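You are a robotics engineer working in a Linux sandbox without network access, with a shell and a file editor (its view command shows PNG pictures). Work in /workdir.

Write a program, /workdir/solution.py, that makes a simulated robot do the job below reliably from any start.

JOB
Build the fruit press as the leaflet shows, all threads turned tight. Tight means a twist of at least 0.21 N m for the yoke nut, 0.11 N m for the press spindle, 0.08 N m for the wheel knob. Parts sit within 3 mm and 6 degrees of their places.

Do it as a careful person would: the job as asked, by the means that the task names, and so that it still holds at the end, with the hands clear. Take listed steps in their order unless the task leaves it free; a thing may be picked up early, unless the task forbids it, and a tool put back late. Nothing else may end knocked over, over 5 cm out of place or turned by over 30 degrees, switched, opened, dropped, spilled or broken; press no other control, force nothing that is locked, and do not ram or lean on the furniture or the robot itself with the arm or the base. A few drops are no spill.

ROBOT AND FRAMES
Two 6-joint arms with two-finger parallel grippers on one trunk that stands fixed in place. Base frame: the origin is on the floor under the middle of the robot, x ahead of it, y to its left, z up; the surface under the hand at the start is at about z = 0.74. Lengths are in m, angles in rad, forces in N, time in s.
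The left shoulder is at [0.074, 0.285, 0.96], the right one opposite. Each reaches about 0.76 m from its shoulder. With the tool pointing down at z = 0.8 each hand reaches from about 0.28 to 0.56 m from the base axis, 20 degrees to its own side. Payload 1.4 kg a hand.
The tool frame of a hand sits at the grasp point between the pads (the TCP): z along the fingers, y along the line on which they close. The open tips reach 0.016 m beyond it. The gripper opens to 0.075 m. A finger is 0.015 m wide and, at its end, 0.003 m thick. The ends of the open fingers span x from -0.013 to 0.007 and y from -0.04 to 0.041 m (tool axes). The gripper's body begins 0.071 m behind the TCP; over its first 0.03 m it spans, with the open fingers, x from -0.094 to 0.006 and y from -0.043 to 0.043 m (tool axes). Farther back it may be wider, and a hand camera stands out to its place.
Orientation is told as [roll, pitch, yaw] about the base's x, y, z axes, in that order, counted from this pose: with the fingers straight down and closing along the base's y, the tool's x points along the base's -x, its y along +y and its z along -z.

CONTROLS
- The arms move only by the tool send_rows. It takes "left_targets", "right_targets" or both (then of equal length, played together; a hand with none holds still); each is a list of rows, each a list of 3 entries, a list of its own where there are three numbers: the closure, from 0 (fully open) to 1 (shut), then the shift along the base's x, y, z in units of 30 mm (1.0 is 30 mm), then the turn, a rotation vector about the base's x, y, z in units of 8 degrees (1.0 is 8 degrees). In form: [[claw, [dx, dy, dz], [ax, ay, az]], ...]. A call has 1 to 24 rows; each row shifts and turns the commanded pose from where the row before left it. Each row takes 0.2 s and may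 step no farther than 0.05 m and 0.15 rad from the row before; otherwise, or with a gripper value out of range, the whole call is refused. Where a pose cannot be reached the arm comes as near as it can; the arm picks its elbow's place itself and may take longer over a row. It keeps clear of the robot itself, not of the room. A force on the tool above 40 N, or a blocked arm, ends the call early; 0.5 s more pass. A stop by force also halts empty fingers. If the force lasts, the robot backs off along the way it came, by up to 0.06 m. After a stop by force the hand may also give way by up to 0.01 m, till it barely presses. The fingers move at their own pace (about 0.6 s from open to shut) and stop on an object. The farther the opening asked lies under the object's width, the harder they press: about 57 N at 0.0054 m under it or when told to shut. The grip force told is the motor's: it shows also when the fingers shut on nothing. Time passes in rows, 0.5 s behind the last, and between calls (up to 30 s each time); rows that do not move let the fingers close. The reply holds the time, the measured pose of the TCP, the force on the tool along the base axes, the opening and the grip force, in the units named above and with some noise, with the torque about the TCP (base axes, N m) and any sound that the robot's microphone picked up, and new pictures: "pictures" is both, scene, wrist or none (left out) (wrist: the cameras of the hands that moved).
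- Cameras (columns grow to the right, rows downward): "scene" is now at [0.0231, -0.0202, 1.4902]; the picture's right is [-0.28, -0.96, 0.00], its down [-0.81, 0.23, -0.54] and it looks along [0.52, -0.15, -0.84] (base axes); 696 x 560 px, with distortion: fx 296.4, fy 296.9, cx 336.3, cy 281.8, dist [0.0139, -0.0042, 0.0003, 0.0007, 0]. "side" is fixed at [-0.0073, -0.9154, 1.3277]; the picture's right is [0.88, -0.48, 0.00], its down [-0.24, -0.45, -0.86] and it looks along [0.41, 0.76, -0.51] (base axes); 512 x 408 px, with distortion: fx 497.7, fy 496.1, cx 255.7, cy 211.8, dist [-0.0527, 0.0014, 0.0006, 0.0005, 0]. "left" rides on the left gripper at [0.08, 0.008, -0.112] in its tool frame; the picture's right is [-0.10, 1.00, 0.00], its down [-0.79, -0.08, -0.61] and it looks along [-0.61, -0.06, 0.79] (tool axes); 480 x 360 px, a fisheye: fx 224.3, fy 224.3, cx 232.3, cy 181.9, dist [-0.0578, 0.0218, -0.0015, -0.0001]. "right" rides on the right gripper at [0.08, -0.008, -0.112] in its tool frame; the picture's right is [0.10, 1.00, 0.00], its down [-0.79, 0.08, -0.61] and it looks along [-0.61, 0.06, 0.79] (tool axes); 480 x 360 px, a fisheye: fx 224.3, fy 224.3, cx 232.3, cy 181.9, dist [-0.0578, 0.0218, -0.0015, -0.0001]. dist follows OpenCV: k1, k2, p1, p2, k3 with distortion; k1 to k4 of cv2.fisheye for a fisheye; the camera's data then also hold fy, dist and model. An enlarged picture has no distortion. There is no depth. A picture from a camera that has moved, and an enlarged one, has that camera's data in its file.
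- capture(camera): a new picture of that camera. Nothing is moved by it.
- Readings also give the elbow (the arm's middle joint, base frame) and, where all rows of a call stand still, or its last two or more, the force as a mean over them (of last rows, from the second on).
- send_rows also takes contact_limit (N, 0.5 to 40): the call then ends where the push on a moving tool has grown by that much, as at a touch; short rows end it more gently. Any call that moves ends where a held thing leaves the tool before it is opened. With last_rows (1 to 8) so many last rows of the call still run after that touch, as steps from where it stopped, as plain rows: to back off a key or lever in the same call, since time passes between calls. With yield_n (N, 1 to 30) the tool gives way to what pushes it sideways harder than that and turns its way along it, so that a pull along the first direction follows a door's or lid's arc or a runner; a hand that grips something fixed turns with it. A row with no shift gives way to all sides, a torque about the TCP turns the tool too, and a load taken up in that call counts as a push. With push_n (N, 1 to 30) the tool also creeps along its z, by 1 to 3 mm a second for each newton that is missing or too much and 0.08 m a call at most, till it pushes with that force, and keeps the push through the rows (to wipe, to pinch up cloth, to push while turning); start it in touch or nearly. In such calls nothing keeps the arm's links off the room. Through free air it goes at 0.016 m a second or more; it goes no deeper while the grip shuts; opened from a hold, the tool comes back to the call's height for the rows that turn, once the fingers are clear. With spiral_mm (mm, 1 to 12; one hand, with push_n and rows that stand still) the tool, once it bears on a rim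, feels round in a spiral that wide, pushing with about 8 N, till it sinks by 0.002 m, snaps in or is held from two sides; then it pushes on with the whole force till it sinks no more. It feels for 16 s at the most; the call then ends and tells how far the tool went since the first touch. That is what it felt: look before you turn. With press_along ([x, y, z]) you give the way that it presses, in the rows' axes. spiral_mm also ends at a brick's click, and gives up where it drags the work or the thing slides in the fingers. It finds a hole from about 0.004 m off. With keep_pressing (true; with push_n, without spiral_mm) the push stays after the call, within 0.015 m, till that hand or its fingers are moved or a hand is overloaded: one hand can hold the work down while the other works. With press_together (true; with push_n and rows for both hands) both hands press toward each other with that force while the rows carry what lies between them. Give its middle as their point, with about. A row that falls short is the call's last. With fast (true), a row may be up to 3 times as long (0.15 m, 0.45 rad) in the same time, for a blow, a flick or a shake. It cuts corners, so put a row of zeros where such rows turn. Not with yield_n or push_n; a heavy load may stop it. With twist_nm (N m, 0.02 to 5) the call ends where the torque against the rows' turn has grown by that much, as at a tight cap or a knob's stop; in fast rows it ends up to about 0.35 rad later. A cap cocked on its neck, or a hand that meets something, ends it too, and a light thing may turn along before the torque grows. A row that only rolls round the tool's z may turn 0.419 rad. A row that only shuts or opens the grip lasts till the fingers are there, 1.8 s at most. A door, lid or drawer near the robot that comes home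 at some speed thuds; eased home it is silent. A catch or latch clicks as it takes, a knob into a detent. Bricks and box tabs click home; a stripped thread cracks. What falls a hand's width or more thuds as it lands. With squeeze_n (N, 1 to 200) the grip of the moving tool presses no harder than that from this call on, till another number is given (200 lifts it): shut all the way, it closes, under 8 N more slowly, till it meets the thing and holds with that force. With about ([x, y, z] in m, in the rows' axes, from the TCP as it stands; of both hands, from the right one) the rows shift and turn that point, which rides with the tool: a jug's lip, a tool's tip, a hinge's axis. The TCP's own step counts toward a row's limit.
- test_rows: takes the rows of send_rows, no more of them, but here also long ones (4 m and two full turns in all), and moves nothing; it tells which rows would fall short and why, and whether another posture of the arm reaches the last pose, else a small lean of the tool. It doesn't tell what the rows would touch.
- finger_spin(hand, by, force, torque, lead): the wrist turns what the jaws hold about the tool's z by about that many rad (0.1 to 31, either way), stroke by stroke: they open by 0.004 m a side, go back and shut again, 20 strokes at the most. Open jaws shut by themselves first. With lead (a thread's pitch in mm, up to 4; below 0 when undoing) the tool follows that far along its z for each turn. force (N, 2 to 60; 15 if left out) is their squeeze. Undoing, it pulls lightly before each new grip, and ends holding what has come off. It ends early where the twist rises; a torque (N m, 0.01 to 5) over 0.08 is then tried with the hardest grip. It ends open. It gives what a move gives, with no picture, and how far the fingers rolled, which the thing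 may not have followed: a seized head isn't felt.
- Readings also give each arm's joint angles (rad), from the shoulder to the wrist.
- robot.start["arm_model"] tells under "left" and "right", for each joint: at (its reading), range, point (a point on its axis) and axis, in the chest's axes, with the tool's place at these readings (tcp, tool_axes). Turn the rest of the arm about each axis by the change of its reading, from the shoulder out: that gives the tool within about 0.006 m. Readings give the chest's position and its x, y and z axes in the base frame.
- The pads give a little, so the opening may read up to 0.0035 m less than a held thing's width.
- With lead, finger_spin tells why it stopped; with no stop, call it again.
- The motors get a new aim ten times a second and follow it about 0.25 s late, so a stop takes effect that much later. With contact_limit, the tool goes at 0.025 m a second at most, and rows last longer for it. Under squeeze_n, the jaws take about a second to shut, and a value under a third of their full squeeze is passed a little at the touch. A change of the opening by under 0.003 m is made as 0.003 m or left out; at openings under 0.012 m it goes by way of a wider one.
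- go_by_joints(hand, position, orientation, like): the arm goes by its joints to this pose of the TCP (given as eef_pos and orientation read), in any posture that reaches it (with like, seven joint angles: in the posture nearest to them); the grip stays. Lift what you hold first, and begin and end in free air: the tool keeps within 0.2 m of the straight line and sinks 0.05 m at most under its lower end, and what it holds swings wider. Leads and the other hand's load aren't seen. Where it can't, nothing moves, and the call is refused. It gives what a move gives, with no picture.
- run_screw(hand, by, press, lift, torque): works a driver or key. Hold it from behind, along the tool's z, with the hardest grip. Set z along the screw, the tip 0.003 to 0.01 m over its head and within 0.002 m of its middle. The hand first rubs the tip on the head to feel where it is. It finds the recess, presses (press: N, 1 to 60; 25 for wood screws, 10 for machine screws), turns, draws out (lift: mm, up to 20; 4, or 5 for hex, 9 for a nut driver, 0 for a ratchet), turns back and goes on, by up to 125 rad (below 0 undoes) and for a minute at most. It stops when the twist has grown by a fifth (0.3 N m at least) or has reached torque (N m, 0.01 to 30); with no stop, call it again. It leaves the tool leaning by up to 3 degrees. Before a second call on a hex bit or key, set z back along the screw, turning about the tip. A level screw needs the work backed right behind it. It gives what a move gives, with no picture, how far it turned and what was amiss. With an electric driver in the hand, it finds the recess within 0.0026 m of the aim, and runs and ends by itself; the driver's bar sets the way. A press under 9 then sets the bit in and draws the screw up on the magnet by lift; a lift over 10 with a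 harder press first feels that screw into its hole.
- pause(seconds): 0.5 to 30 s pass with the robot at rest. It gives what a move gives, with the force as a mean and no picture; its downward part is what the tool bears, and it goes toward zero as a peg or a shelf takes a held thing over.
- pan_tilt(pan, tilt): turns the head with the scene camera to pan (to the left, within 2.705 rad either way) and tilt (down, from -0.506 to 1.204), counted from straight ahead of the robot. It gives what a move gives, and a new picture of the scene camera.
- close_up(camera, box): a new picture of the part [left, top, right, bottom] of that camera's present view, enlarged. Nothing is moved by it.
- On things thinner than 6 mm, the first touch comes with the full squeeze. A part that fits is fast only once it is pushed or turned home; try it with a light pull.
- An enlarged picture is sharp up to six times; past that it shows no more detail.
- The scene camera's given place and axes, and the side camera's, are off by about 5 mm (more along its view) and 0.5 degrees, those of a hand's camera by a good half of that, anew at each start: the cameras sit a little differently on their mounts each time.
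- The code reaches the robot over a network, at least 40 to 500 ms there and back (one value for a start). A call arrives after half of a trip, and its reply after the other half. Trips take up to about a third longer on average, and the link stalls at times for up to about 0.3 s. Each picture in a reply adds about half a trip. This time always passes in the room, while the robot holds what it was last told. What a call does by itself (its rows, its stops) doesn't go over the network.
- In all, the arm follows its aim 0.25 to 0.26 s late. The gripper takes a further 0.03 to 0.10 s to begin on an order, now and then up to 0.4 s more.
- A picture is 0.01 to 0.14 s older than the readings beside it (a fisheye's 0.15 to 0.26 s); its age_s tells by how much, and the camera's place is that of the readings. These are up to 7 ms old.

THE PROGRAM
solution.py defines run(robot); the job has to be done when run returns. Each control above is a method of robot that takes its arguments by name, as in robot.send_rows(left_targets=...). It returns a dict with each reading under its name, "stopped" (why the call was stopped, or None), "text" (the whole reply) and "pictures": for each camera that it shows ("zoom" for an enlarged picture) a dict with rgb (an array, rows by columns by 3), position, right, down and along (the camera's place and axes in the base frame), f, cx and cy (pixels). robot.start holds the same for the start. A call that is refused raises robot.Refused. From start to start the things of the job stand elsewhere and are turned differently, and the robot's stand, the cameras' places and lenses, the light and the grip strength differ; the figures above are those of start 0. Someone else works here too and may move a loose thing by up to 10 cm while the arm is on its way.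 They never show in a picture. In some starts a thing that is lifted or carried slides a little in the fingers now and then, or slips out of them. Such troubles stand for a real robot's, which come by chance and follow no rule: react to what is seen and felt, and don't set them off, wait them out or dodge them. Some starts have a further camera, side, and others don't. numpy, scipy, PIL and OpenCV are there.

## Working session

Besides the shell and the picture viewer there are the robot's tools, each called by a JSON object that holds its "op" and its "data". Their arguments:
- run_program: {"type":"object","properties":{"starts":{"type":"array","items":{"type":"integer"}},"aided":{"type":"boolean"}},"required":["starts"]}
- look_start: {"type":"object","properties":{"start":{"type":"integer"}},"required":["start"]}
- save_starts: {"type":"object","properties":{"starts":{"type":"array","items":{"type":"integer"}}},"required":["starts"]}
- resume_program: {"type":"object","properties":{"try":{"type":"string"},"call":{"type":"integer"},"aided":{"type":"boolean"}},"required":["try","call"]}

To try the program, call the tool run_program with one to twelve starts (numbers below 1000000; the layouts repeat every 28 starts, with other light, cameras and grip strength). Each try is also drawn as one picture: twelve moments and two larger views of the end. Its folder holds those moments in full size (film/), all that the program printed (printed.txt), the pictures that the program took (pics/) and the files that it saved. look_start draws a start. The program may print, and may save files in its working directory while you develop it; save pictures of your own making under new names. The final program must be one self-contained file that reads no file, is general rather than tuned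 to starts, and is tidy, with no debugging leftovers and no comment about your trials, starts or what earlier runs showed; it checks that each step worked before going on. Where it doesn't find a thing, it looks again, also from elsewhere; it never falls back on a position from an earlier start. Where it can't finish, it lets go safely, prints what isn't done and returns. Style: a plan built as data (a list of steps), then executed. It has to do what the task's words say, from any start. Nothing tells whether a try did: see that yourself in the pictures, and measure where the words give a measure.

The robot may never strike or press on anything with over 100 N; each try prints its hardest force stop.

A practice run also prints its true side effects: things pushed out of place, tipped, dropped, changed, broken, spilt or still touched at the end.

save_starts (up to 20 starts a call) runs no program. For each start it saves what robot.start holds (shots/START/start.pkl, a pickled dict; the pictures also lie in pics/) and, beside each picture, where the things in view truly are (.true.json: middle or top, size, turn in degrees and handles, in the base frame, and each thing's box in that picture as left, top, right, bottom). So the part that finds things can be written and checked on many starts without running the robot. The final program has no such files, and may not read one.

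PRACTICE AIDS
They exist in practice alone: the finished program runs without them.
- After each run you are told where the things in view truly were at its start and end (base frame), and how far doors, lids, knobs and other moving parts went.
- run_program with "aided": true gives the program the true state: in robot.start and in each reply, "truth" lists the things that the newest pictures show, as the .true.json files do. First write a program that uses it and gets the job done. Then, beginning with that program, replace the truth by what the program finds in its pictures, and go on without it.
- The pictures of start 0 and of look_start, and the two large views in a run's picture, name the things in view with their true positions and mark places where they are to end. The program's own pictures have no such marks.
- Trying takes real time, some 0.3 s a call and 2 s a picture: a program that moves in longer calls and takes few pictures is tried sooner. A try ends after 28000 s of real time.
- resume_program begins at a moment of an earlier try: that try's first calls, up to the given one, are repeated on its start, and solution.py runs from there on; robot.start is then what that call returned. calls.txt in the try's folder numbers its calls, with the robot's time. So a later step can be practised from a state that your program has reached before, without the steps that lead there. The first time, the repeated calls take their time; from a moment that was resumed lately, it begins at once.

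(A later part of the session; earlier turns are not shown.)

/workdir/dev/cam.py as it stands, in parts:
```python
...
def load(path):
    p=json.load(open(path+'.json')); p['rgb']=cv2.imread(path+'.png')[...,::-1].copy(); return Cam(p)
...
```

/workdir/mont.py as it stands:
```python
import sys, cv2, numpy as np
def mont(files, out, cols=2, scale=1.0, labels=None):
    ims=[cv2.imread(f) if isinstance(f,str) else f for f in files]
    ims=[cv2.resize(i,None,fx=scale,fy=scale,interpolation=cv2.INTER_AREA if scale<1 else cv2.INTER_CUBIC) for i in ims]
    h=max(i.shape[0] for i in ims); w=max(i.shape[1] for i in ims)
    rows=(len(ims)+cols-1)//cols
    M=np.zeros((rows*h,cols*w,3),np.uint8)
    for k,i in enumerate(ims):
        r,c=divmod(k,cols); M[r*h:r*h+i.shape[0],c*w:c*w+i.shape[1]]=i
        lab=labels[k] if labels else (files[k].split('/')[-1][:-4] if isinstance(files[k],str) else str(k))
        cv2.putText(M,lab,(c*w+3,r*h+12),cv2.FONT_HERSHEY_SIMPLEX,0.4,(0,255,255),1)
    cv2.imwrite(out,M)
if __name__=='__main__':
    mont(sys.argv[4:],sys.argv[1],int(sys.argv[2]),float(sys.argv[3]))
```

```bash
cd /workdir; cat src/d_vision.py
```

```text
# ---------------------------------------------------------------- pictures

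class View:
    """A picture with its camera."""

    def __init__(self, picture):
        self.rgb = picture['rgb']
        self.size = np.array(self.rgb.shape[1::-1])
        self.focal = np.array([picture['f'], picture.get('fy', picture['f'])])
        self.centre = np.array([picture['cx'], picture['cy']])
        self.model, self.dist = picture.get('model'), picture.get('dist')
        u, _, v = np.linalg.svd(np.c_[picture['right'], picture['down'], picture['along']])
        self.pose = pose(picture['position'], u @ v)
        smooth = cv2.GaussianBlur(self.rgb.astype(np.float32), (0, 0), 0.7)
        self.gx = cv2.Sobel(smooth, cv2.CV_32F, 1, 0, scale=1 / 8)
        self.gy = cv2.Sobel(smooth, cv2.CV_32F, 0, 1, scale=1 / 8)
        self.faint = max(1.5, 1.7 * np.median(np.sqrt((self.gx ** 2 + self.gy ** 2).sum(2))[::3, ::3]))
        self._edge_maps = None

    def _pixels(self, local):
        k = self.dist
        if self.model == 'fisheye':
            r = norm(local[..., :2], axis=-1, keepdims=True) + 1e-12
            angle = np.arctan2(r, local[..., 2:])
            plane = local[..., :2] / r * angle * np.polyval([*k[::-1], 1], angle ** 2)
        else:
            plane = local[..., :2] / np.maximum(local[..., 2:], 1e-3)
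            if self.model == 'radial':
                a, b = plane[..., :1], plane[..., 1:]
                r2 = np.minimum(a * a + b * b, 3)
                plane = plane * (1 + k[0] * r2 + k[1] * r2 * r2) + np.concatenate(
                    [2 * k[2] * a * b + k[3] * (r2 + 2 * a * a), k[2] * (r2 + 2 * b * b) + 2 * k[3] * a * b], -1)
        return plane * self.focal + self.centre

    def project(self, points):
        return self._pixels((np.asarray(points, float) - self.pose[:3, 3]) @ self.pose[:3, :3])

    def slopes(self, points):
        """The points' pixels, and how these move with the points (n by 2 by 3)."""
        pixels = self.project(points)
        return pixels, np.stack([(self.project(points + step) - pixels) / 1e-5 for step in np.eye(3) * 1e-5], -1)

    def inside(self, pixels, border=3):
        within = ((pixels >= border) & (pixels <= self.size - 1 - border)).all(-1)
        if self.model == 'fisheye':
            within &= norm((pixels - self.centre) / self.focal, axis=-1) < 1.02
        return within

    def colours(self, pixels):
        where = np.clip(np.round(pixels).astype(int), 0, self.size - 1)
        return self.rgb[where[..., 1], where[..., 0]].astype(float)

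    def _strength(self, across2, along2):
        power = np.maximum(across2 - 2 * along2, 0)
        return power / (power + 4 * self.faint ** 2) * (power > self.faint ** 2)

    def edges_across(self, pixels, normals, reach, keep=4):
        """The strongest edges on a line through each pixel: their offsets along the normal, and strengths."""
        steps = np.arange(-reach - 1, reach + 1.01, 0.5, dtype=np.float32)
        grid = (pixels[:, None] + steps[:, None] * normals[:, None]).astype(np.float32)
        gx, gy = (cv2.remap(g, grid, None, cv2.INTER_CUBIC) for g in (self.gx, self.gy))
        nx, ny = normals[:, :1, None].astype(np.float32), normals[:, 1:, None].astype(np.float32)
        across, along = ((gx * nx + gy * ny) ** 2).sum(2), ((gy * nx - gx * ny) ** 2).sum(2)
        before, here, after = across[:, :-2], across[:, 1:-1], across[:, 2:]
        strength = self._strength(here, along[:, 1:-1]) * ((here >= before) & (here > after))
        where = steps[1:-1] + 0.25 * (after - before) / np.maximum(2 * here - before - after, 1e-6)
        best = np.argsort(-strength * (1 - 0.3 * (steps[1:-1] / reach) ** 2), 1)[:, :keep]
        return np.take_along_axis(where, best, 1).clip(-99, 99), np.take_along_axis(strength, best, 1)

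    def edge_maps(self):
        """For eight directions, how much each pixel's neighbourhood stands out by an edge across that direction."""
        if self._edge_maps is None:
            xx, xy, yy = (self.gx ** 2).sum(2), (self.gx * self.gy).sum(2), (self.gy ** 2).sum(2)
            maps = []
            for angle in np.arange(8) * np.pi / 8:
                c, s = np.float32(np.cos(angle)), np.float32(np.sin(angle))
                across = c * c * xx + 2 * c * s * xy + s * s * yy
                edges = self._strength(across, 1.5 * (xx + yy - across)).astype(np.float32)
                near = cv2.GaussianBlur(cv2.dilate(edges, np.ones((3, 3))), (0, 0), 1.0)
                maps.append(near - 0.5 * cv2.blur(near, (21, 21)))
            self._edge_maps = np.pad(np.array(maps), ((0, 0), (1, 1), (1, 1)))
        return self._edge_maps


# ---------------------------------------------------------------- fitting models to a picture

@dataclass(eq=False)
class Freedom:
    """How far something may lie from where it is thought to be: columns of spread are twists in the pivot frame."""
    pivot: np.ndarray
    spread: np.ndarray

    def motion(self, amounts):
        return self.pivot @ offset(self.spread @ amounts) @ inv(self.pivot)

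    def rates(self, points):
        """How the points move with each column (n by 3 by columns)."""
        shifts, turns = self.pivot[:3, :3] @ self.spread[:3], self.pivot[:3, :3] @ self.spread[3:]
        return shifts + np.cross(turns.T, (points - self.pivot[:3, 3])[:, None]).transpose(0, 2, 1)


def freedom(pivot, shift_mm, turn_deg):
    spread = np.diag(np.r_[np.broadcast_to(shift_mm, 3) * MM, np.broadcast_to(turn_deg, 3) * DEG])
    return Freedom(pivot, spread[:, spread.any(0)])


@dataclass(eq=False)
class Item:
    """A shape in a fit. It moves with its freedoms; one that rides on the hand keeps its place in the picture."""
    shape: Shape
    pose: np.ndarray
    freedoms: tuple = ()
    rides: bool = False
    seen: int = 0            # edge points in view
    match: float = 0.0       # share of them that lie on an edge of the picture


class Fit:
    """Moves a camera and some items, within their freedoms, till the items' edges lie on those of a picture."""
    SPACING = 3.0            # px between edge points
    NOISE = 1.2              # px; allows for errors that neighbouring points share

    def __init__(self, view, items, camera=None, screens=()):
        self.view, self.items, self.camera, self.screens = view, items, camera, list(screens)
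        self.columns, count = {}, 0
        for free in ([camera] if camera else []) + [f for item in items for f in item.freedoms]:
            if free not in self.columns:
                self.columns[free] = slice(count, count + free.spread.shape[1])
                count += free.spread.shape[1]
        self.amounts, self.covariance, self.score = np.zeros(count), np.eye(count), 0.0

    def moved(self, free):
        return free.motion(self.amounts[self.columns[free]]) if free else np.eye(4)

    def pose_of(self, item):
        """The item's fitted pose; for one that rides, as it would be with the camera unmoved."""
        T = item.pose
        for free in item.freedoms[::-1]:
            T = self.moved(free) @ T
        return T

    def _apparent(self, item):
        return self.pose_of(item) if item.rides else inv(self.moved(self.camera)) @ self.pose_of(item)

    def _sample(self):
        """Picks the edge points that are in view."""
        eye, poses = self.view.pose[:3, 3], [self._apparent(item) for item in self.items + self.screens]
        local, owner = [], []
        for index, (item, T) in enumerate(zip(self.items, poses)):
            edges = item.shape.edges_from(apply(inv(T), eye))
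            scale = self.view.focal[0] / norm(apply(T, item.shape.centre) - eye)
            edges = edges[::max(1, int(round(self.SPACING / (scale * EDGE_STEP))))]
            points = apply(T, edges[:, :3])
            rays = (points - eye) / norm(points - eye, axis=1, keepdims=True)
            good = self.view.inside(self.view.project(points)) & (rays @ self.view.pose[:3, 2] > 0.2)
            good &= np.abs((rays * (edges[:, 3:] @ T[:3, :3].T)).sum(1)) < 0.96
            local.append(edges[good])
            owner.append(np.full(good.sum(), index))
        self.local, self.owner = np.vstack(local), np.concatenate(owner)
        points, visible = self._points()[0], np.ones(len(self.owner), bool)
        for item, T in zip(self.items + self.screens, poses):
            back = inv(T)
            visible[visible] = ~item.shape.hides(apply(back, points[visible]), apply(back, eye))
        self.local, self.owner = self.local[visible], self.owner[visible]
        return len(self.owner) >= 8

    def _points(self):
        poses = np.array([self._apparent(item) for item in self.items])[self.owner]
        return (np.einsum('nij,nj->ni', poses[:, :3, :3], self.local[:, :3]) + poses[:, :3, 3],
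                np.einsum('nij,nj->ni', poses[:, :3, :3], self.local[:, 3:]))

    def _linearise(self):
        """The points' pixels, the edges' normals there, and how the pixels move with the amounts."""
        points, directions = self._points()
        pixels, slopes = self.view.slopes(points)
        along = np.einsum('nij,nj->ni', slopes, directions)
        normals = np.c_[-along[:, 1], along[:, 0]] / (norm(along, axis=1, keepdims=True) + 1e-12)
        rates = np.zeros((len(points), 3, len(self.amounts)))
        camera = self.moved(self.camera)
        for index, item in enumerate(self.items):
            mine = np.flatnonzero(self.owner == index)
            for free in item.freedoms if len(mine) else ():
                rates[mine, :, self.columns[free]] = (free.rates(points[mine]) if item.rides else
                                                      camera[:3, :3].T @ free.rates(apply(camera, points[mine])))
        if self.camera:
            fixed = ~np.array([item.rides for item in self.items])[self.owner]
            rates[fixed, :, self.columns[self.camera]] = -self.camera.rates(points[fixed])
        return pixels, normals, slopes @ rates

    def refine(self, reaches=(5, 2.5), resample=True):
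        """Pulls the edges onto those of the picture, from as many pixels away as the first reach."""
        for reach in reaches:
            if resample and not self._sample():
                self.score = 0.0
                for item in self.items:
                    item.seen, item.match = 0, 0.0
                return self
            pixels, normals, rates = self._linearise()
            where, strength = self.view.edges_across(pixels, normals, reach)
            J, start = np.einsum('ni,nik->nk', normals, rates), self.amounts.copy()
            for width in np.geomspace(reach / 1.7, 0.7, 7):
                misses = where - (J @ (self.amounts - start))[:, None]
                pull = strength * np.exp(-0.5 * (misses / width) ** 2)
                weight = pull.sum(1) / (pull.sum(1) + 0.15) / max(self.NOISE, width) ** 2
                miss = (pull * misses).sum(1) / (pull.sum(1) + 1e-9)
                information = J.T @ (J * weight[:, None]) + np.eye(len(start))
                self.amounts = self.amounts + np.linalg.solve(information, J.T @ (weight * miss) - self.amounts)
        self.covariance = inv(information)
        misses = where - (J @ (self.amounts - start))[:, None]
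        self.hits = (np.minimum(2 * strength, 1) * np.exp(-0.5 * (misses / 0.9) ** 2)).max(1)
        self.score = self.hits.sum() - 0.25 * len(self.hits) - 0.5 * self.amounts @ self.amounts
        for index, item in enumerate(self.items):
            mine = self.hits[self.owner == index]
            item.seen, item.match = len(mine), mine.mean() if len(mine) else 0.0
        return self

    def search(self, tries=4, budget=12000):
        """Tries a grid over the freedoms that move the picture most, then refines the best places."""
        if not self._sample():
            return self.refine()
        pixels, normals, rates = (a[::max(1, len(self.owner) // 350)] for a in self._linearise())
        _, sizes, ways = np.linalg.svd(rates.reshape(-1, len(self.amounts)) / np.sqrt(len(pixels)), False)
        step = 2.0
        while np.prod(2 * np.floor(3 * sizes / step) + 1) > budget:
            step *= 1.1
        counts = np.floor(3 * sizes / step).astype(int)
        used = np.flatnonzero(counts)
        if not len(used):
            return self.refine()
        grid = np.array(list(itertools.product(*(range(-n, n + 1) for n in counts[used]))), float)
        grid = grid[norm(grid * step / sizes[used], axis=1) < 3.3]
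        amounts = grid * step / sizes[used] @ ways[used]
        shifts = (rates @ ways[used].T * step / sizes[used]).astype(np.float32) @ grid.T.astype(np.float32)
        columns, rows = (np.clip(shifts[:, k] + (pixels[:, k, None] + 1.5).astype(np.float32), 0,
                                 self.view.size[k] + 1).astype(np.int32) for k in (0, 1))
        direction = np.round(np.arctan2(normals[:, 1], normals[:, 0]) / (np.pi / 8)).astype(int) % 8
        scores = self.view.edge_maps()[direction[:, None], rows, columns].mean(0) - 0.002 * (amounts ** 2).sum(1)
        start, results, top = self.amounts, [], scores.max()
        for _ in range(tries):
            best = scores.argmax()
            if results and scores[best] < 0.7 * top:
                break
            self.amounts = start + amounts[best]
            self.refine((max(4, 1.5 * step), 2.5), resample=False)
            results.append((self.score, self.amounts))
            scores[norm(grid - grid[best], axis=1) < 2.5] = -9
        self.amounts = max(results, key=lambda result: result[0])[1]
        return self.refine((3, 2))

    def doubt(self, item, point):
        """The uncertainty (m) of a point of an item, given in its frame, as seen from the camera."""
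        where = apply(self._apparent(item), point)[None]
        rates = np.zeros((3, len(self.amounts)))
        for free in item.freedoms:
            rates[:, self.columns[free]] = free.rates(where)[0]
        if self.camera and not item.rides:
            rates[:, self.columns[self.camera]] = -self.camera.rates(where)[0]
        return np.sqrt(np.linalg.eigvalsh(rates @ self.covariance @ rates.T)[-1])
```

```bash
cd /workdir; cat dev/shapes_p.py dev/kin.py dev/cam.py
```

```text
import sys
for f in ('a_geometry','b_solids','d_vision'): exec(open(f'/workdir/src/{f}.py').read())
np.set_printoptions(precision=4,suppress=True,linewidth=170)
P0=dict(
 base=dict(R=80,Ri=76,rim=26,rim0=17,floor=13,post=93,rp=7,sh=144,rs=4,top=172,bl=108,bw=28,bh=20,lug=65,lw=4,ll=10,lh=17),
 sieve=dict(R=60.5,d=3,ao=56.5,aoi=55,ai=41.5,aio=43,h=18,wh=16,ws=13,r1=10.5,r2=21,r3=32,dot=1.8),
 hoop=dict(ao=58.5,ai=44,h=15,t=12,sk=53),
 stave=dict(t=8,w=24,h=76),
 rack=dict(L=275,W=93,h=22,g=28,gw=9,f=8),
 block=dict(R=40.5,d=13,r=13.5,h=84),
 cap=dict(R=17.3,h=17),
 yoke=dict(L=214,W=26,h=17,rb=12.7,hb=24,rh=8,re=4.2,e=93),
 nut=dict(R=14.7,h=13,r=4),
 knob=dict(R=13.2,h=13,r=9),
 wheel=dict(R=45,Ri=36,h=10,sq=10,hub=18,hh=12,sw=6,s0=2,s1=9),
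 holder=dict(W=60,d=7,R=15,h=34,r=6.5),
 spindle=dict(r=5.5,t0=33,rt=7,h0=55,h1=76,a=11,s=10,s1=88,rs=3,top=103),
)
def build(name,p):
    g=type('o',(),p)
    if name=='base':
        S=[prism(g.R,g.rim0,g.rim,g.Ri,show='tT'),prism(g.Ri,3,g.floor,show='t')]
        S[0]=prism(g.R,g.floor-3,g.rim,g.Ri,show='tT')
        for s in(-1,1):
            S+=[prism(rectangle(g.bl-78,g.bw),0,g.bh,place=at(s*(g.bl+78)/2),show='tb'),prism(g.rp,g.bh,g.sh,place=at(s*g.post)),prism(g.rs,g.sh,g.top,place=at(s*g.post),show='ts')]
        for k in range(4): S.append(prism(rectangle(g.lw,g.ll),g.floor,g.lh,place=pose(R=rz(np.pi/4+k*np.pi/2))@at(g.lug),show='tb'))
        S.append(prism(5,0,20,place=at(0,-80,17,rx(np.pi/2)),show='s'))
        return Shape(S)
    if name=='sieve':
        S=[prism(g.R,0,g.d,show='t'),prism(polygon(10,g.ao),g.d,g.h,polygon(10,g.aoi),show='tbsT'),prism(polygon(10,g.aio),g.d,g.h,polygon(10,g.ai),show='tTBS')]
        for k in range(10):
            c,s=np.cos(np.pi/5),np.sin(np.pi/5); q=np.array([[44.5,g.ws],[53.5,g.ws]]); m=q*[1,-1]@np.array([[c,s],[-s,c]])
            S.append(prism(np.array([q[0],q[1],m[1],m[0]]),g.d,g.wh,place=pose(R=rz(k*np.pi/5)),show='t'))
        if p.get('dots',1):
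          for r,n in((g.r1,6),(g.r2,12),(g.r3,18)):
            for k in range(n): S.append(prism(g.dot,g.d,g.d+.1,place=pose(R=rz(k*2*np.pi/n))@at(r),show='t'))
        return Shape(S,2)
    if name=='hoop': return Shape([prism(polygon(10,g.ao),g.t,g.h,polygon(10,g.ai),show='tTB'),prism(polygon(10,g.ao),0,g.t,polygon(10,g.sk),show='bs')],10)
    if name=='stave': return Shape([prism(rectangle(g.t,g.w),0,g.h)],2)
    if name=='rack':
        a=g.g-g.gw/2; b=g.g+g.gw/2
        return Shape([prism(rectangle(g.W,g.L),0,g.f,show='b'),prism(rectangle(2*a,g.L),g.f,g.h,show='ts')]+[prism(rectangle(g.W/2-b,g.L),g.f,g.h,place=at(s*(g.W/2+b)/2),show='ts') for s in(-1,1)],2)
    if name=='block': return Shape([prism(g.R,0,g.d),prism(g.r,g.d,g.h)],0)
    if name=='cap': return Shape([prism(g.R,0,g.h)],0)
    if name=='yoke': return Shape([prism(rectangle(g.L,g.W),0,g.h),prism(g.rb,g.h,g.hb,g.rh,show='tbsT')]+[prism(g.re,g.h-1,g.h,place=at(s*g.e),show='t') for s in(-1,1)],2)
    if name=='nut': return Shape([prism(g.R,0,g.h,g.r,show='tbsT')],0)
    if name=='knob': return Shape([prism(g.R,0,g.h),prism(g.r,g.h-1,g.h,show='t')],0)
    if name=='wheel': return Shape([prism(g.R,0,g.h,g.Ri),prism(rectangle(g.hub,g.hub),0,g.hh,rectangle(g.sq,g.sq),show='tbsT')]+[prism(rectangle(28,g.sw),g.s0,g.s1,place=pose(R=rz(k*np.pi/2))@at(22.5),show='tb') for k in range(4)],4)
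    if name=='holder': return Shape([prism(rectangle(g.W,g.W),0,g.d,show='tb'),prism(g.R,g.d,g.h,g.r,show='tbsT')],4)
    if name=='spindle': return Shape([prism(g.r,0,g.t0,show='bs'),prism(g.rt,g.t0,g.h0,show='bs'),prism(polygon(6,g.a,p.get('ph',0)),g.h0,g.h1),prism(rectangle(g.s,g.s),g.h1,g.s1),prism(g.rs,g.s1,g.top)],2)
def finger(w,s):
    y=lambda v: s*(w*500+v)
    sec=lambda z,x1,t: [(-7,y(0),z),(x1,y(0),z),(-7,y(t),z),(x1,y(t),z)]
    return [hull(sec(-16,4,2.8)+sec(12,29,8)),hull(sec(12,29,8)+sec(50,72,24)+sec(62,95,24))]
def gripper(w): return Shape(finger(w,1)+finger(w,-1)+[prism(rectangle(100,84),62,87,place=at(44),show=''),prism(29,87,190,place=at(44),show='')])
def draw(F,k=2,gamma=0.7):
    im=cv2.resize((255*(F.view.rgb[...,::-1]/255.)**gamma).astype('uint8'),None,fx=k,fy=k,interpolation=cv2.INTER_CUBIC)
    if len(getattr(F,'owner',[])):
        px=F.view.project(F._points()[0]); hits=F.hits if len(getattr(F,'hits',[]))==len(px) else np.zeros(len(px))
        for u,h in zip(px,hits):
            cv2.circle(im,tuple(int(v) for v in ((u+.5)*k-.5)*16),12,(0,255,0) if h>.5 else (0,0,255),-1,cv2.LINE_AA,4)
    return im
import json
def loadpic(path):
    p=json.load(open(path+'.json')); p['rgb']=cv2.imread(path+'.png')[...,::-1].copy(); return p
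import numpy as np, cv2
from scipy.spatial.transform import Rotation
np.set_printoptions(precision=4,suppress=True,linewidth=170)
def rx(a): c,s=np.cos(a),np.sin(a); return np.array([[1,0,0],[0,c,-s],[0,s,c]])
def ry(a): c,s=np.cos(a),np.sin(a); return np.array([[c,0,s],[0,1,0],[-s,0,c]])
def rz(a): c,s=np.cos(a),np.sin(a); return np.array([[c,-s,0],[s,c,0],[0,0,1]])
def rexp(v): return cv2.Rodrigues(np.asarray(v,float))[0]
def rlog(R): return Rotation.from_matrix(R).as_rotvec()
def pose(p=(0,0,0),R=None):
    T=np.eye(4); T[:3,3]=p
    if R is not None: T[:3,:3]=R
    return T
inv=np.linalg.inv
def wrap(a,period=2*np.pi): return (a+period/2)%period-period/2
SH={'left':np.array([0.06,0.3,0.96]),'right':np.array([0.06,-0.3,0.96])}
WR=np.array([0.044,0,0.1663])
def myq(h,q):
    s=1 if h=='left' else -1
    return np.array([-s*q[0],q[1],q[3],q[4],s*(q[5]-np.pi/2),s*q[6]])
LO=np.array([-2.58,-1.5359,0.0349,-1.5359,-1.5359,-2.0595]); HI=np.array([2.58,2.0595,3.0543,1.5359,1.5359,2.0595])
def fk(h,q):
    A=rz(q[0]); P=q[1]+q[2]+q[3]-np.pi
    w=np.array([0.02,0,0])+ry(q[1])@[0,0,0.264]+ry(q[1]+q[2]-np.pi/2)@[0.245,0,0.06]+ry(P)@[0,0,-0.074]
    O=A@ry(P)@rx(q[4])@rz(q[5])
    return pose(SH[h]+A@w-O@WR,O)
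def ik(h,T):
    O=T[:3,:3]; w=T[:3,3]+O@WR-SH[h]
    a=np.arctan2(w[1],w[0]); M=rz(-a)@O
    P=np.arctan2(M[0,2],M[2,2]); s=-np.arcsin(M[1,2]); r=np.arctan2(M[1,0],M[1,1])
    x=np.hypot(w[0],w[1])-0.02+0.074*np.sin(P); z=w[2]+0.074*np.cos(P)
    L1,L2,b=0.264,np.hypot(0.245,0.06),np.arctan2(0.245,0.06)
    c=(x*x+z*z-L1*L1-L2*L2)/(2*L1*L2)
    if abs(c)>1: return None
    e=np.arccos(c); p1=np.arctan2(x,z)-np.arctan2(L2*np.sin(e),L1+L2*c); p2=e-b+np.pi/2
    return np.array([a,p1,p2,P+np.pi-p1-p2,s,r])
def margin(h,T):
    q=ik(h,T)
    if q is None: return -1
    return min((q-LO).min(),(HI-q).min())
def read(r,h):
    o=r[h+'_orientation']; return pose(r[h+'_eef_pos'],rz(o[2])@ry(o[1])@rx(o[0]))
def rows(T0,T1,claw,step=0.04,turn=0.13):
    d=T1[:3,3]-T0[:3,3]; w=rlog(T1[:3,:3]@T0[:3,:3].T)
    n=int(max(1,np.ceil(np.linalg.norm(d)/step),np.ceil(np.linalg.norm(w)/turn)))
    return [[claw,(d/n/0.03).tolist(),(w/n/np.radians(8)).tolist()]]*n
def jrows(h,T0,T1,claw):
    q0,q1=ik(h,T0),ik(h,T1)
    n=1
    while True:
        Ts=[fk(h,q0+(q1-q0)*k/n) for k in range(n+1)]
        out=sum([rows(a,b,claw,0.048,0.145) for a,b in zip(Ts,Ts[1:])],[])
        if len(out)==n: return out
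        n+=1
class Dev:
    def __init__(s,robot):
        s.robot=robot; s.r=robot.start; s.cmd={h:read(s.r,h) for h in SH}; s.claw={h:0 for h in SH}; s.log=[]; s.n=0
    def send(s,h,rw,**k):
        for i in range(0,len(rw),24):
            s.r=s.robot.send_rows(**{h+'_targets':rw[i:i+24]},**k); s.n+=1
            if s.r['stopped']: print('STOP',s.r['stopped']); break
        extra=[l for l in s.r['text'].split('\n') if not l.startswith(('left_','right_','time','chest','head')) and 'joints allow' not in l]
        if extra: print('   TEXT',extra)
        return s.r
    def go(s,h,T,joint=True,step=0.04,**k):
        m=margin(h,T)
        if m<0: print('unreachable',h,T[:3,3],ik(h,T)); return None
        s.send(h,jrows(h,s.cmd[h],T,s.claw[h]) if joint else rows(s.cmd[h],T,s.claw[h],step),**k); s.cmd[h]=T.copy()
        if s.r['stopped']: s.cmd[h]=read(s.r,h)
        return s.r
    def grip(s,h,c,**k):
        s.claw[h]=c; return s.send(h,[[c,[0,0,0],[0,0,0]]],**k)
    def show(s,h,tag=''):
        r=s.r; T=read(r,h); C=s.cmd[h]
        print(tag,s.n,r['time'],h,T[:3,3],'lag',((T[:3,3]-C[:3,3])*1000).round(1),np.degrees(rlog(T[:3,:3]@C[:3,:3].T)).round(1),'F',r[h+'_force'],'M',r[h+'_moment'],'w',r[h+'_width'],r[h+'_grip_force'])
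    def pic(s,cam,box=None,tag=''):
        p=s.robot.close_up(camera=cam,box=[float(b) for b in box])['pictures']['zoom'] if box is not None else s.robot.capture(camera=cam)['pictures'][cam]
        s.n+=1
        s.log.append(dict(n=s.n,cam=cam,tag=tag,pic=p,r={k:v for k,v in s.r.items() if k not in('pictures','text','arm_model')},cmd={h:s.cmd[h].copy() for h in SH}))
        return p
    def save(s):
        import pickle; pickle.dump(s.log,open('log.pkl','wb'))
from kin import *
import json
class Cam:
    def __init__(s,p,T=None):
        s.rgb=p.get('rgb'); s.f=p['f']; s.fy=p.get('fy',p['f']); s.c=np.array([p['cx'],p['cy']]); s.model=p.get('model'); s.dist=np.array(p.get('dist',[0]*5),float)
        R=np.c_[p['right'],p['down'],p['along']]; u,_,v=np.linalg.svd(R)
        s.T=pose(p['position'],u@v) if T is None else T
    def px(s,X):
        x=X[...,:2]/X[...,2:]
        if s.model=='fisheye':
            r=np.linalg.norm(X[...,:2],axis=-1,keepdims=True)+1e-12; t=np.arctan2(r,X[...,2:]); k=s.dist; t2=t*t
            x=X[...,:2]/r*t*(1+t2*(k[0]+t2*(k[1]+t2*(k[2]+t2*k[3]))))
        elif s.model=='radial':
            k=s.dist; r2=(x*x).sum(-1,keepdims=True); a,b=x[...,:1],x[...,1:]
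            x=x*(1+k[0]*r2+k[1]*r2*r2)+np.concatenate([2*k[2]*a*b+k[3]*(r2+2*a*a),k[2]*(r2+2*b*b)+2*k[3]*a*b],-1)
        return x*[s.f,s.fy]+s.c
    def project(s,P): return s.px((np.asarray(P,float)-s.T[:3,3])@s.T[:3,:3])
    def ray(s,uv):
        x=(np.asarray(uv,float)-s.c)/[s.f,s.fy]
        if s.model=='fisheye':
            r=np.linalg.norm(x,axis=-1,keepdims=True)+1e-12; t=r.copy(); k=s.dist
            for _ in range(8): t2=t*t; t=r/(1+t2*(k[0]+t2*(k[1]+t2*(k[2]+t2*k[3]))))
            d=np.concatenate([x/r*np.sin(t),np.cos(t)],-1)
        else:
            y=x.copy()
            if s.model=='radial':
                for _ in range(5): y=y+x-(s.px(np.concatenate([y,np.ones_like(y[...,:1])],-1))-s.c)/[s.f,s.fy]
            d=np.concatenate([y,np.ones_like(y[...,:1])],-1); d/=np.linalg.norm(d,axis=-1,keepdims=True)
        return d@s.T[:3,:3].T
    def hit(s,uv,z):
        d=s.ray(uv); return s.T[:3,3]+d*((z-s.T[2,3])/d[...,2:])
def load(path):
    p=json.load(open(path+'.json')); p['rgb']=cv2.imread(path+'.png')[...,::-1].copy(); return Cam(p)
MOUNT={'left':pose([-0.08,0.008,0.1115],np.array([[0.0973,0.787,0.6092],[0.9953,-0.0772,-0.0592],[0.0006,0.612,-0.7908]])),
       'right':pose([-0.08,-0.008,0.1112],np.array([[-0.0965,0.7871,0.6093],[0.9953,0.0759,0.0596],[0.0006,0.6121,-0.7908]]))}
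for _h in MOUNT:
    u,_,v=np.linalg.svd(MOUNT[_h][:3,:3]); MOUNT[_h][:3,:3]=u@v
FISH=dict(f=224.3,fy=224.3,cx=232.3,cy=181.9,dist=[-0.0578,0.0218,-0.0015,-0.0001],model='fisheye',right=[1,0,0],down=[0,1,0],along=[0,0,1],position=[0,0,0])
def viewpose(h,target,dist,tilt=0,yaw=0,ang=17):
    target=np.array(target,float); d=target-SH[h]; az=np.arctan2(d[1],d[0])
    O=rz(az)@ry(-np.radians(tilt))@rz(np.radians(yaw)); a=np.radians(ang)
    return pose(target-O@(MOUNT[h][:3,3]+dist*np.array([np.sin(a),0,-np.cos(a)])),O)
def boxat(uv,zoom,W=480,H=360):
    w,h=W/zoom,H/zoom; x=np.clip(uv[0]-w/2,0,W-w); y=np.clip(uv[1]-h/2,0,H-h); return [x,y,x+w,y+h]
def handbox(D,h,target,zoom):
    return boxat(Cam(FISH,read(D.r,h)@MOUNT[h]).project(target),zoom)
```

```bash
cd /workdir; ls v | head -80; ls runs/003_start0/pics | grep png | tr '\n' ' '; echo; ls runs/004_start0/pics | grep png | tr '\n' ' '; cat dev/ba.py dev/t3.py
```

```text
a.png
b.png
000_left.png 000_right.png 000_scene.png 000_side.png 054_left.png 054_right.png 054_scene.png 055_zoom.png 056_zoom.png 057_zoom.png 058_zoom.png 059_zoom.png 060_zoom.png 061_zoom.png 
000_left.png 000_right.png 000_scene.png 000_side.png 003_right.png 004_zoom.png 007_right.png 008_zoom.png 011_right.png 012_zoom.png 014_right.png 015_zoom.png 019_right.png 020_zoom.png 022_zoom.png 025_zoom.png 028_right.png 029_zoom.png 032_right.png 033_zoom.png 035_right.png 036_zoom.png 039_zoom.png 043_left.png 044_zoom.png 045_zoom.png 047_zoom.png 048_zoom.png 051_left.png 052_zoom.png from shapes_p import *
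import pickle, copy, glob, mont_path
from scipy.spatial import cKDTree
from cam import MOUNT
def bundle(P,O,pics,iters=5,reach=(5,4,3,2.5,2),fixed=(),free_obj={},psig=2.0):
    """pics: dict(view,group,T,screens(list of (shape,rel)),use) ; O: name->[shape,T]"""
    names=[(s,k) for s in P for k in P[s] if (s,k) not in fixed and k!='dots' and any(o[0]==s for o in O.values())]
    Pstart=copy.deepcopy(P); Ostart=copy.deepcopy(O)
    for it in range(iters):
        SH={n:build(n,p) for n,p in P.items()}; D={}
        for s,k in names:
            for e in(.02,-.02):
                q=dict(P[s]); q[k]+=e*(0.05 if k=='ph' else 1); sh=build(s,q)
                if len(sh.edges)==len(SH[s].edges): break
            D[s,k]=(sh,q[k]-P[s][k])
        fr={n:freedom(o[1],*free_obj.get(n,((1,1,0),(0,0,1)))) for n,o in O.items()}
        col={};c=len(names)
        for n in O: col[n]=slice(c,c+fr[n].spread.shape[1]); c=col[n].stop
        groups={}
        for p in pics:
            if p['group'] not in groups: groups[p['group']]=slice(c,c+6); c+=6
        H=np.zeros((c,c)); b=np.zeros(c); out=[]
        for p in pics:
            v=p['view']; v.pose=p['T']
            items=[Item(SH[o[0]],o[1],(fr[n],)) for n,o in O.items()]
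            cf=freedom(v.pose,1,1)
            F=Fit(v,items,cf,[Item(s,v.pose@r,rides=True) for s,r in p['screens']]); F._sample()
            px,nm,rates=F._linearise(); r=reach[min(it,len(reach)-1)]
            where,st=v.edges_across(px,nm,r); pull=st*np.exp(-.5*(where/(r/2.2))**2); w=pull.sum(1)/(pull.sum(1)+.15); miss=(pull*where).sum(1)/(pull.sum(1)+1e-9)
            F.hits=(np.minimum(2*st,1)*np.exp(-.5*(where/.9)**2)).max(1); p['F']=F
            Jl=np.einsum('ni,nik->nk',nm,rates); J=np.zeros((len(px),c)); J[:,groups[p['group']]]=Jl[:,F.columns[cf]]
            pts=F._points()[0]; g=np.einsum('ni,nij->nj',nm,v.slopes(pts)[1])
            for i,(n,o) in enumerate(O.items()):
                m=np.flatnonzero(F.owner==i)
                if not len(m): continue
                J[m,col[n]]=Jl[m][:,F.columns[fr[n]]]
                eye=apply(inv(o[1]),v.pose[:3,3]); E0=SH[o[0]].edges_from(eye); idx=cKDTree(E0).query(F.local[m])[1]
                for j,(s,k) in enumerate(names):
                    if s==o[0]:
                        E1=D[s,k][0].edges_from(eye)
                        if len(E1)==len(E0): J[m,j]=(((E1[idx,:3]-E0[idx,:3])/D[s,k][1])@o[1][:3,:3].T*g[m]).sum(1)
            H+=J.T@(J*w[:,None]); b+=J.T@(w*miss); out.append(round(float(F.hits.mean()),2))
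        for j,(s,k) in enumerate(names): H[j,j]+=1/psig**2+.3; b[j]+=(Pstart[s][k]-P[s][k])/psig**2
        for n in O:
            s=col[n]; H[s,s]+=np.eye(s.stop-s.start)*.3
        for n in ('sieve','hoop','block','cap','yoke','rack'):
            if n in O:
                s=col[n].start; H[s:s+2,s:s+2]+=np.eye(2)*10; b[s:s+2]+=10*(inv(O[n][1])@Ostart[n][1])[:2,3]*1000
        for s in groups.values(): H[s,s]+=np.eye(6)*.01
        x=np.linalg.solve(H,b)
        for j,(s,k) in enumerate(names): P[s][k]+=x[j]
        for n in O: O[n]=(O[n][0],fr[n].motion(x[col[n]])@O[n][1])
        for p in pics: p['T']=freedom(p['T'],1,1).motion(x[groups[p['group']]])@p['T']
    print(out)
from ba import *
import mont, kin
P=copy.deepcopy(P0); O=pickle.load(open('O0.pkl','rb')); O['wheel']=('wheel',flat(.69,.25,-22*DEG)); P['spindle'].update(h0=60,h1=78,s1=90); P['hoop']['ai']=46
SH={n:build(n,p) for n,p in P.items()}
pics=[]
def start(v,scr,sig):
    F=Fit(v,[Item(SH[s],T) for s,T in O.values()],sig,[Item(s,v.pose@r,rides=True) for s,r in scr]).search(); return F.moved(F.camera)@v.pose,F
v=View(loadpic('../runs/003_start0/pics/055_zoom')); v0=View(loadpic('../runs/008_start0/pics/'+sorted(glob.glob('../runs/008_start0/pics/*zoom.png'))[1].split('/')[-1][:-4]))
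T,F=start(v0,[],freedom(v0.pose,5,.5)); print(twist_of(inv(v0.pose)@T),F.hits.mean())
for n in range(55,62): pics.append(dict(view=View(loadpic(f'../runs/003_start0/pics/0{n}_zoom')),group='scene',T=T,screens=[],tag=n))
L=pickle.load(open('../runs/004_start0/log.pkl','rb')); last={}
for e in L:
    h=e['cam']; v=View(e['pic']); scr=[(gripper(.075),inv(MOUNT[h]))]; key=e['r']['time']; R=v.pose.copy()
    if key not in last:
        if v.model!='fisheye' and e['tag'] in('knob','nut'): continue
        last[key],F=start(v,scr,freedom(v.pose@inv(MOUNT[h])@pose(WRIST+[0,0,.04]),3,2.5)); print(e['tag'],h,round(F.hits.mean(),2),twist_of(inv(R@inv(MOUNT[h]))@last[key]@inv(MOUNT[h]))*np.r_[[1000]*3,[57.3]*3])
        if F.hits.mean()<.45: del last[key]; continue
    pics.append(dict(view=v,group=key,T=last[key],screens=scr,tag=e['tag'],read=R,h=h,r=e['r']))
fo={'spindle':((1,1,0),(2,2,5))}
bundle(P,O,pics,iters=8,reach=(6,5,4,3,3,2.5,2),fixed={('stave','h'),('base','top'),('base','rim0'),('hoop','sk'),('block','h'),('rack','f')},free_obj=fo)
for s in P: print(s,{k:round(float(v),1) for k,v in P[s].items()})
for p in pics: p['im']=draw(p.pop('F'),1.5)
pickle.dump((P,O,[{k:v for k,v in p.items() if k not in('view','screens')} for p in pics]),open('ba1.pkl','wb'))
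print([(i,p['tag']) for i,p in enumerate(pics)])
```

View /workdir/start0/pics/000_scene.png

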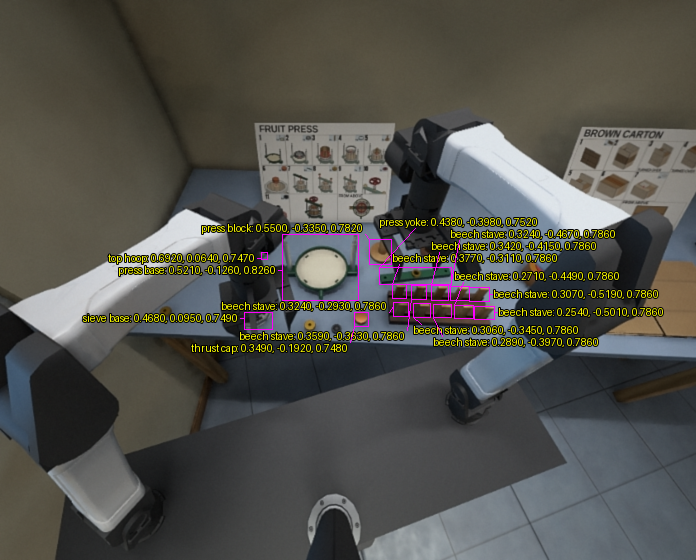

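```bash
cd /workdir; python3 mont.py v/a.png 3 0.8 runs/003_start0/pics/05[5-9]_zoom.png runs/003_start0/pics/06[01]_zoom.png; ls runs/002_start0/pics | grep png | tr '\n' ' '; python3 - <<'E'
import pickle,sys
sys.path.insert(0,'dev')
P,O,pics=pickle.load(open('dev/ba1.pkl','rb'))
print([(i,p['tag'],p['im'].shape) for i,p in enumerate(pics)])
for n,o in O.items(): print(n,o[0],o[1][:3,3].round(4))
E
```

```text
000_left.png 000_right.png 000_scene.png 000_side.png 001_zoom.png 002_zoom.png 003_zoom.png 004_zoom.png 005_zoom.png 006_zoom.png [(0, 55, (843, 1044, 3)), (1, 56, (843, 1044, 3)), (2, 57, (843, 1044, 3)), (3, 58, (843, 1044, 3)), (4, 59, (843, 1044, 3)), (5, 60, (843, 1044, 3)), (6, 61, (843, 1044, 3)), (7, 'base', (540, 720, 3)), (8, 'base', (720, 720, 3)), (9, 'base', (540, 720, 3)), (10, 'base', (720, 720, 3)), (11, 'base', (540, 720, 3)), (12, 'base', (720, 720, 3)), (13, 'base', (540, 720, 3)), (14, 'base', (720, 720, 3)), (15, 'cap', (540, 720, 3)), (16, 'cap', (720, 720, 3)), (17, 'rack', (540, 720, 3)), (18, 'rack', (720, 720, 3)), (19, 'yoke', (540, 720, 3)), (20, 'yoke', (720, 720, 3)), (21, 'spindle', (540, 720, 3)), (22, 'spindle', (720, 720, 3)), (23, 'wheel', (540, 720, 3)), (24, 'wheel', (720, 720, 3))]
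base base [ 0.5328 -0.1291  0.74  ]
sieve sieve [0.4678 0.0954 0.74  ]
hoop hoop [0.6928 0.0643 0.74  ]
block block [ 0.5495 -0.3348  0.74  ]
cap cap [ 0.3487 -0.1929  0.74  ]
yoke yoke [ 0.4378 -0.3982  0.74  ]
rack rack [ 0.3157 -0.4058  0.74  ]
nut1 nut [ 0.3662 -0.0506  0.74  ]
nut2 nut [0.5217 0.3252 0.74  ]
knob knob [ 0.3349 -0.1179  0.74  ]
wheel wheel [0.6961 0.252  0.74  ]
holder holder [ 0.5198 -0.487   0.74  ]
spindle spindle [ 0.5195 -0.4866  0.747 ]
stave0 stave [ 0.3237 -0.2934  0.748 ]
stave1 stave [ 0.3062 -0.3457  0.748 ]
stave2 stave [ 0.2887 -0.3979  0.748 ]
stave3 stave [ 0.2712 -0.4501  0.748 ]
stave4 stave [ 0.2537 -0.5023  0.748 ]
stave5 stave [ 0.3769 -0.3112  0.748 ]
stave6 stave [ 0.3593 -0.3634  0.748 ]
stave7 stave [ 0.3418 -0.4155  0.748 ]
stave8 stave [ 0.3243 -0.4677  0.748 ]
stave9 stave [ 0.3068 -0.52    0.748 ]
```

View /workdir/v/a.png

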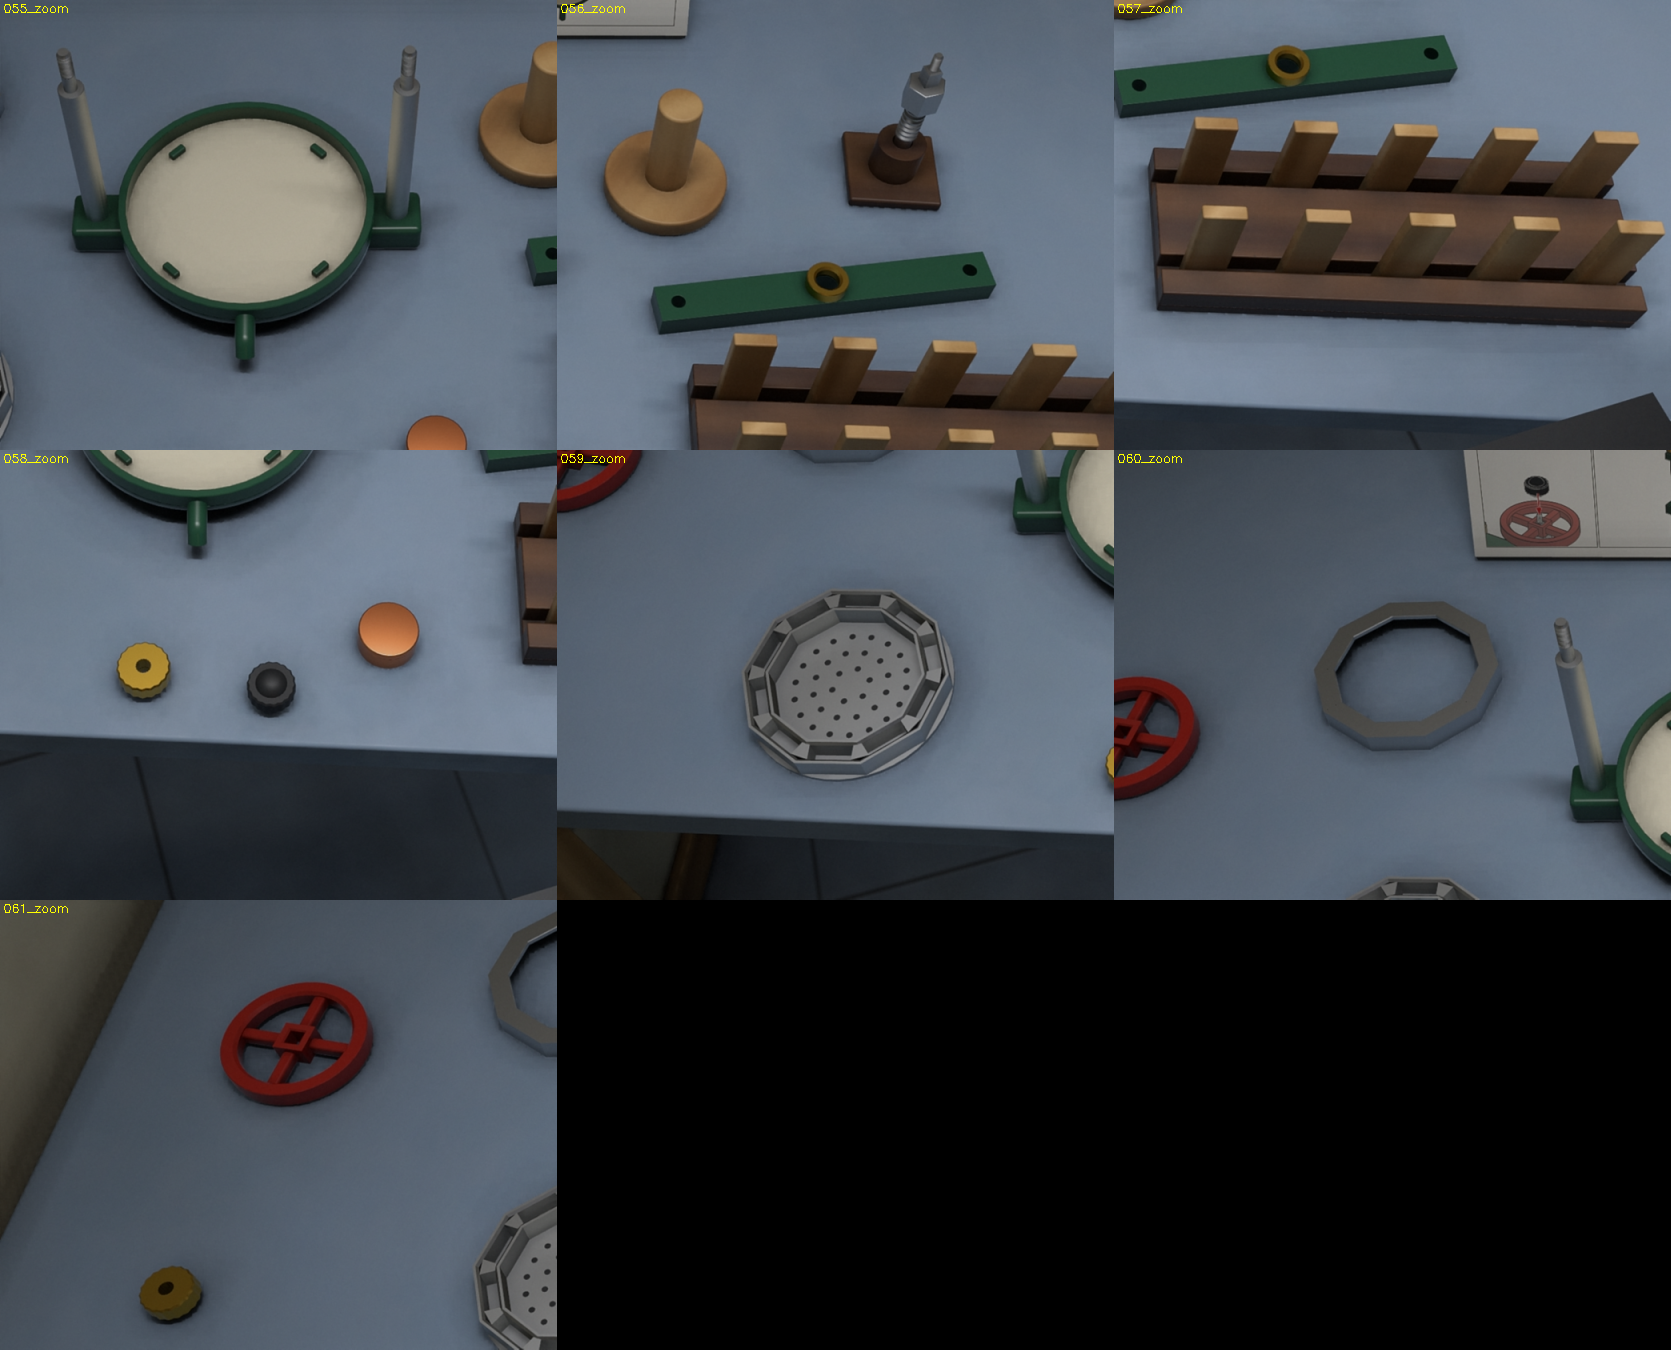

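```bash
cd /workdir; python3 mont.py v/a.png 3 0.85 runs/002_start0/pics/00[1-6]_zoom.png; python3 - <<'E'
import pickle,sys,cv2,numpy as np
sys.path.insert(0,'dev')
P,O,pics=pickle.load(open('dev/ba1.pkl','rb'))
ims=[pics[i]['im'] for i in (8,12,22,24)]
cv2.imwrite('v/b.png',np.vstack([np.hstack(ims[:2]),np.hstack(ims[2:])]))
E
```

```text
(no output)
```

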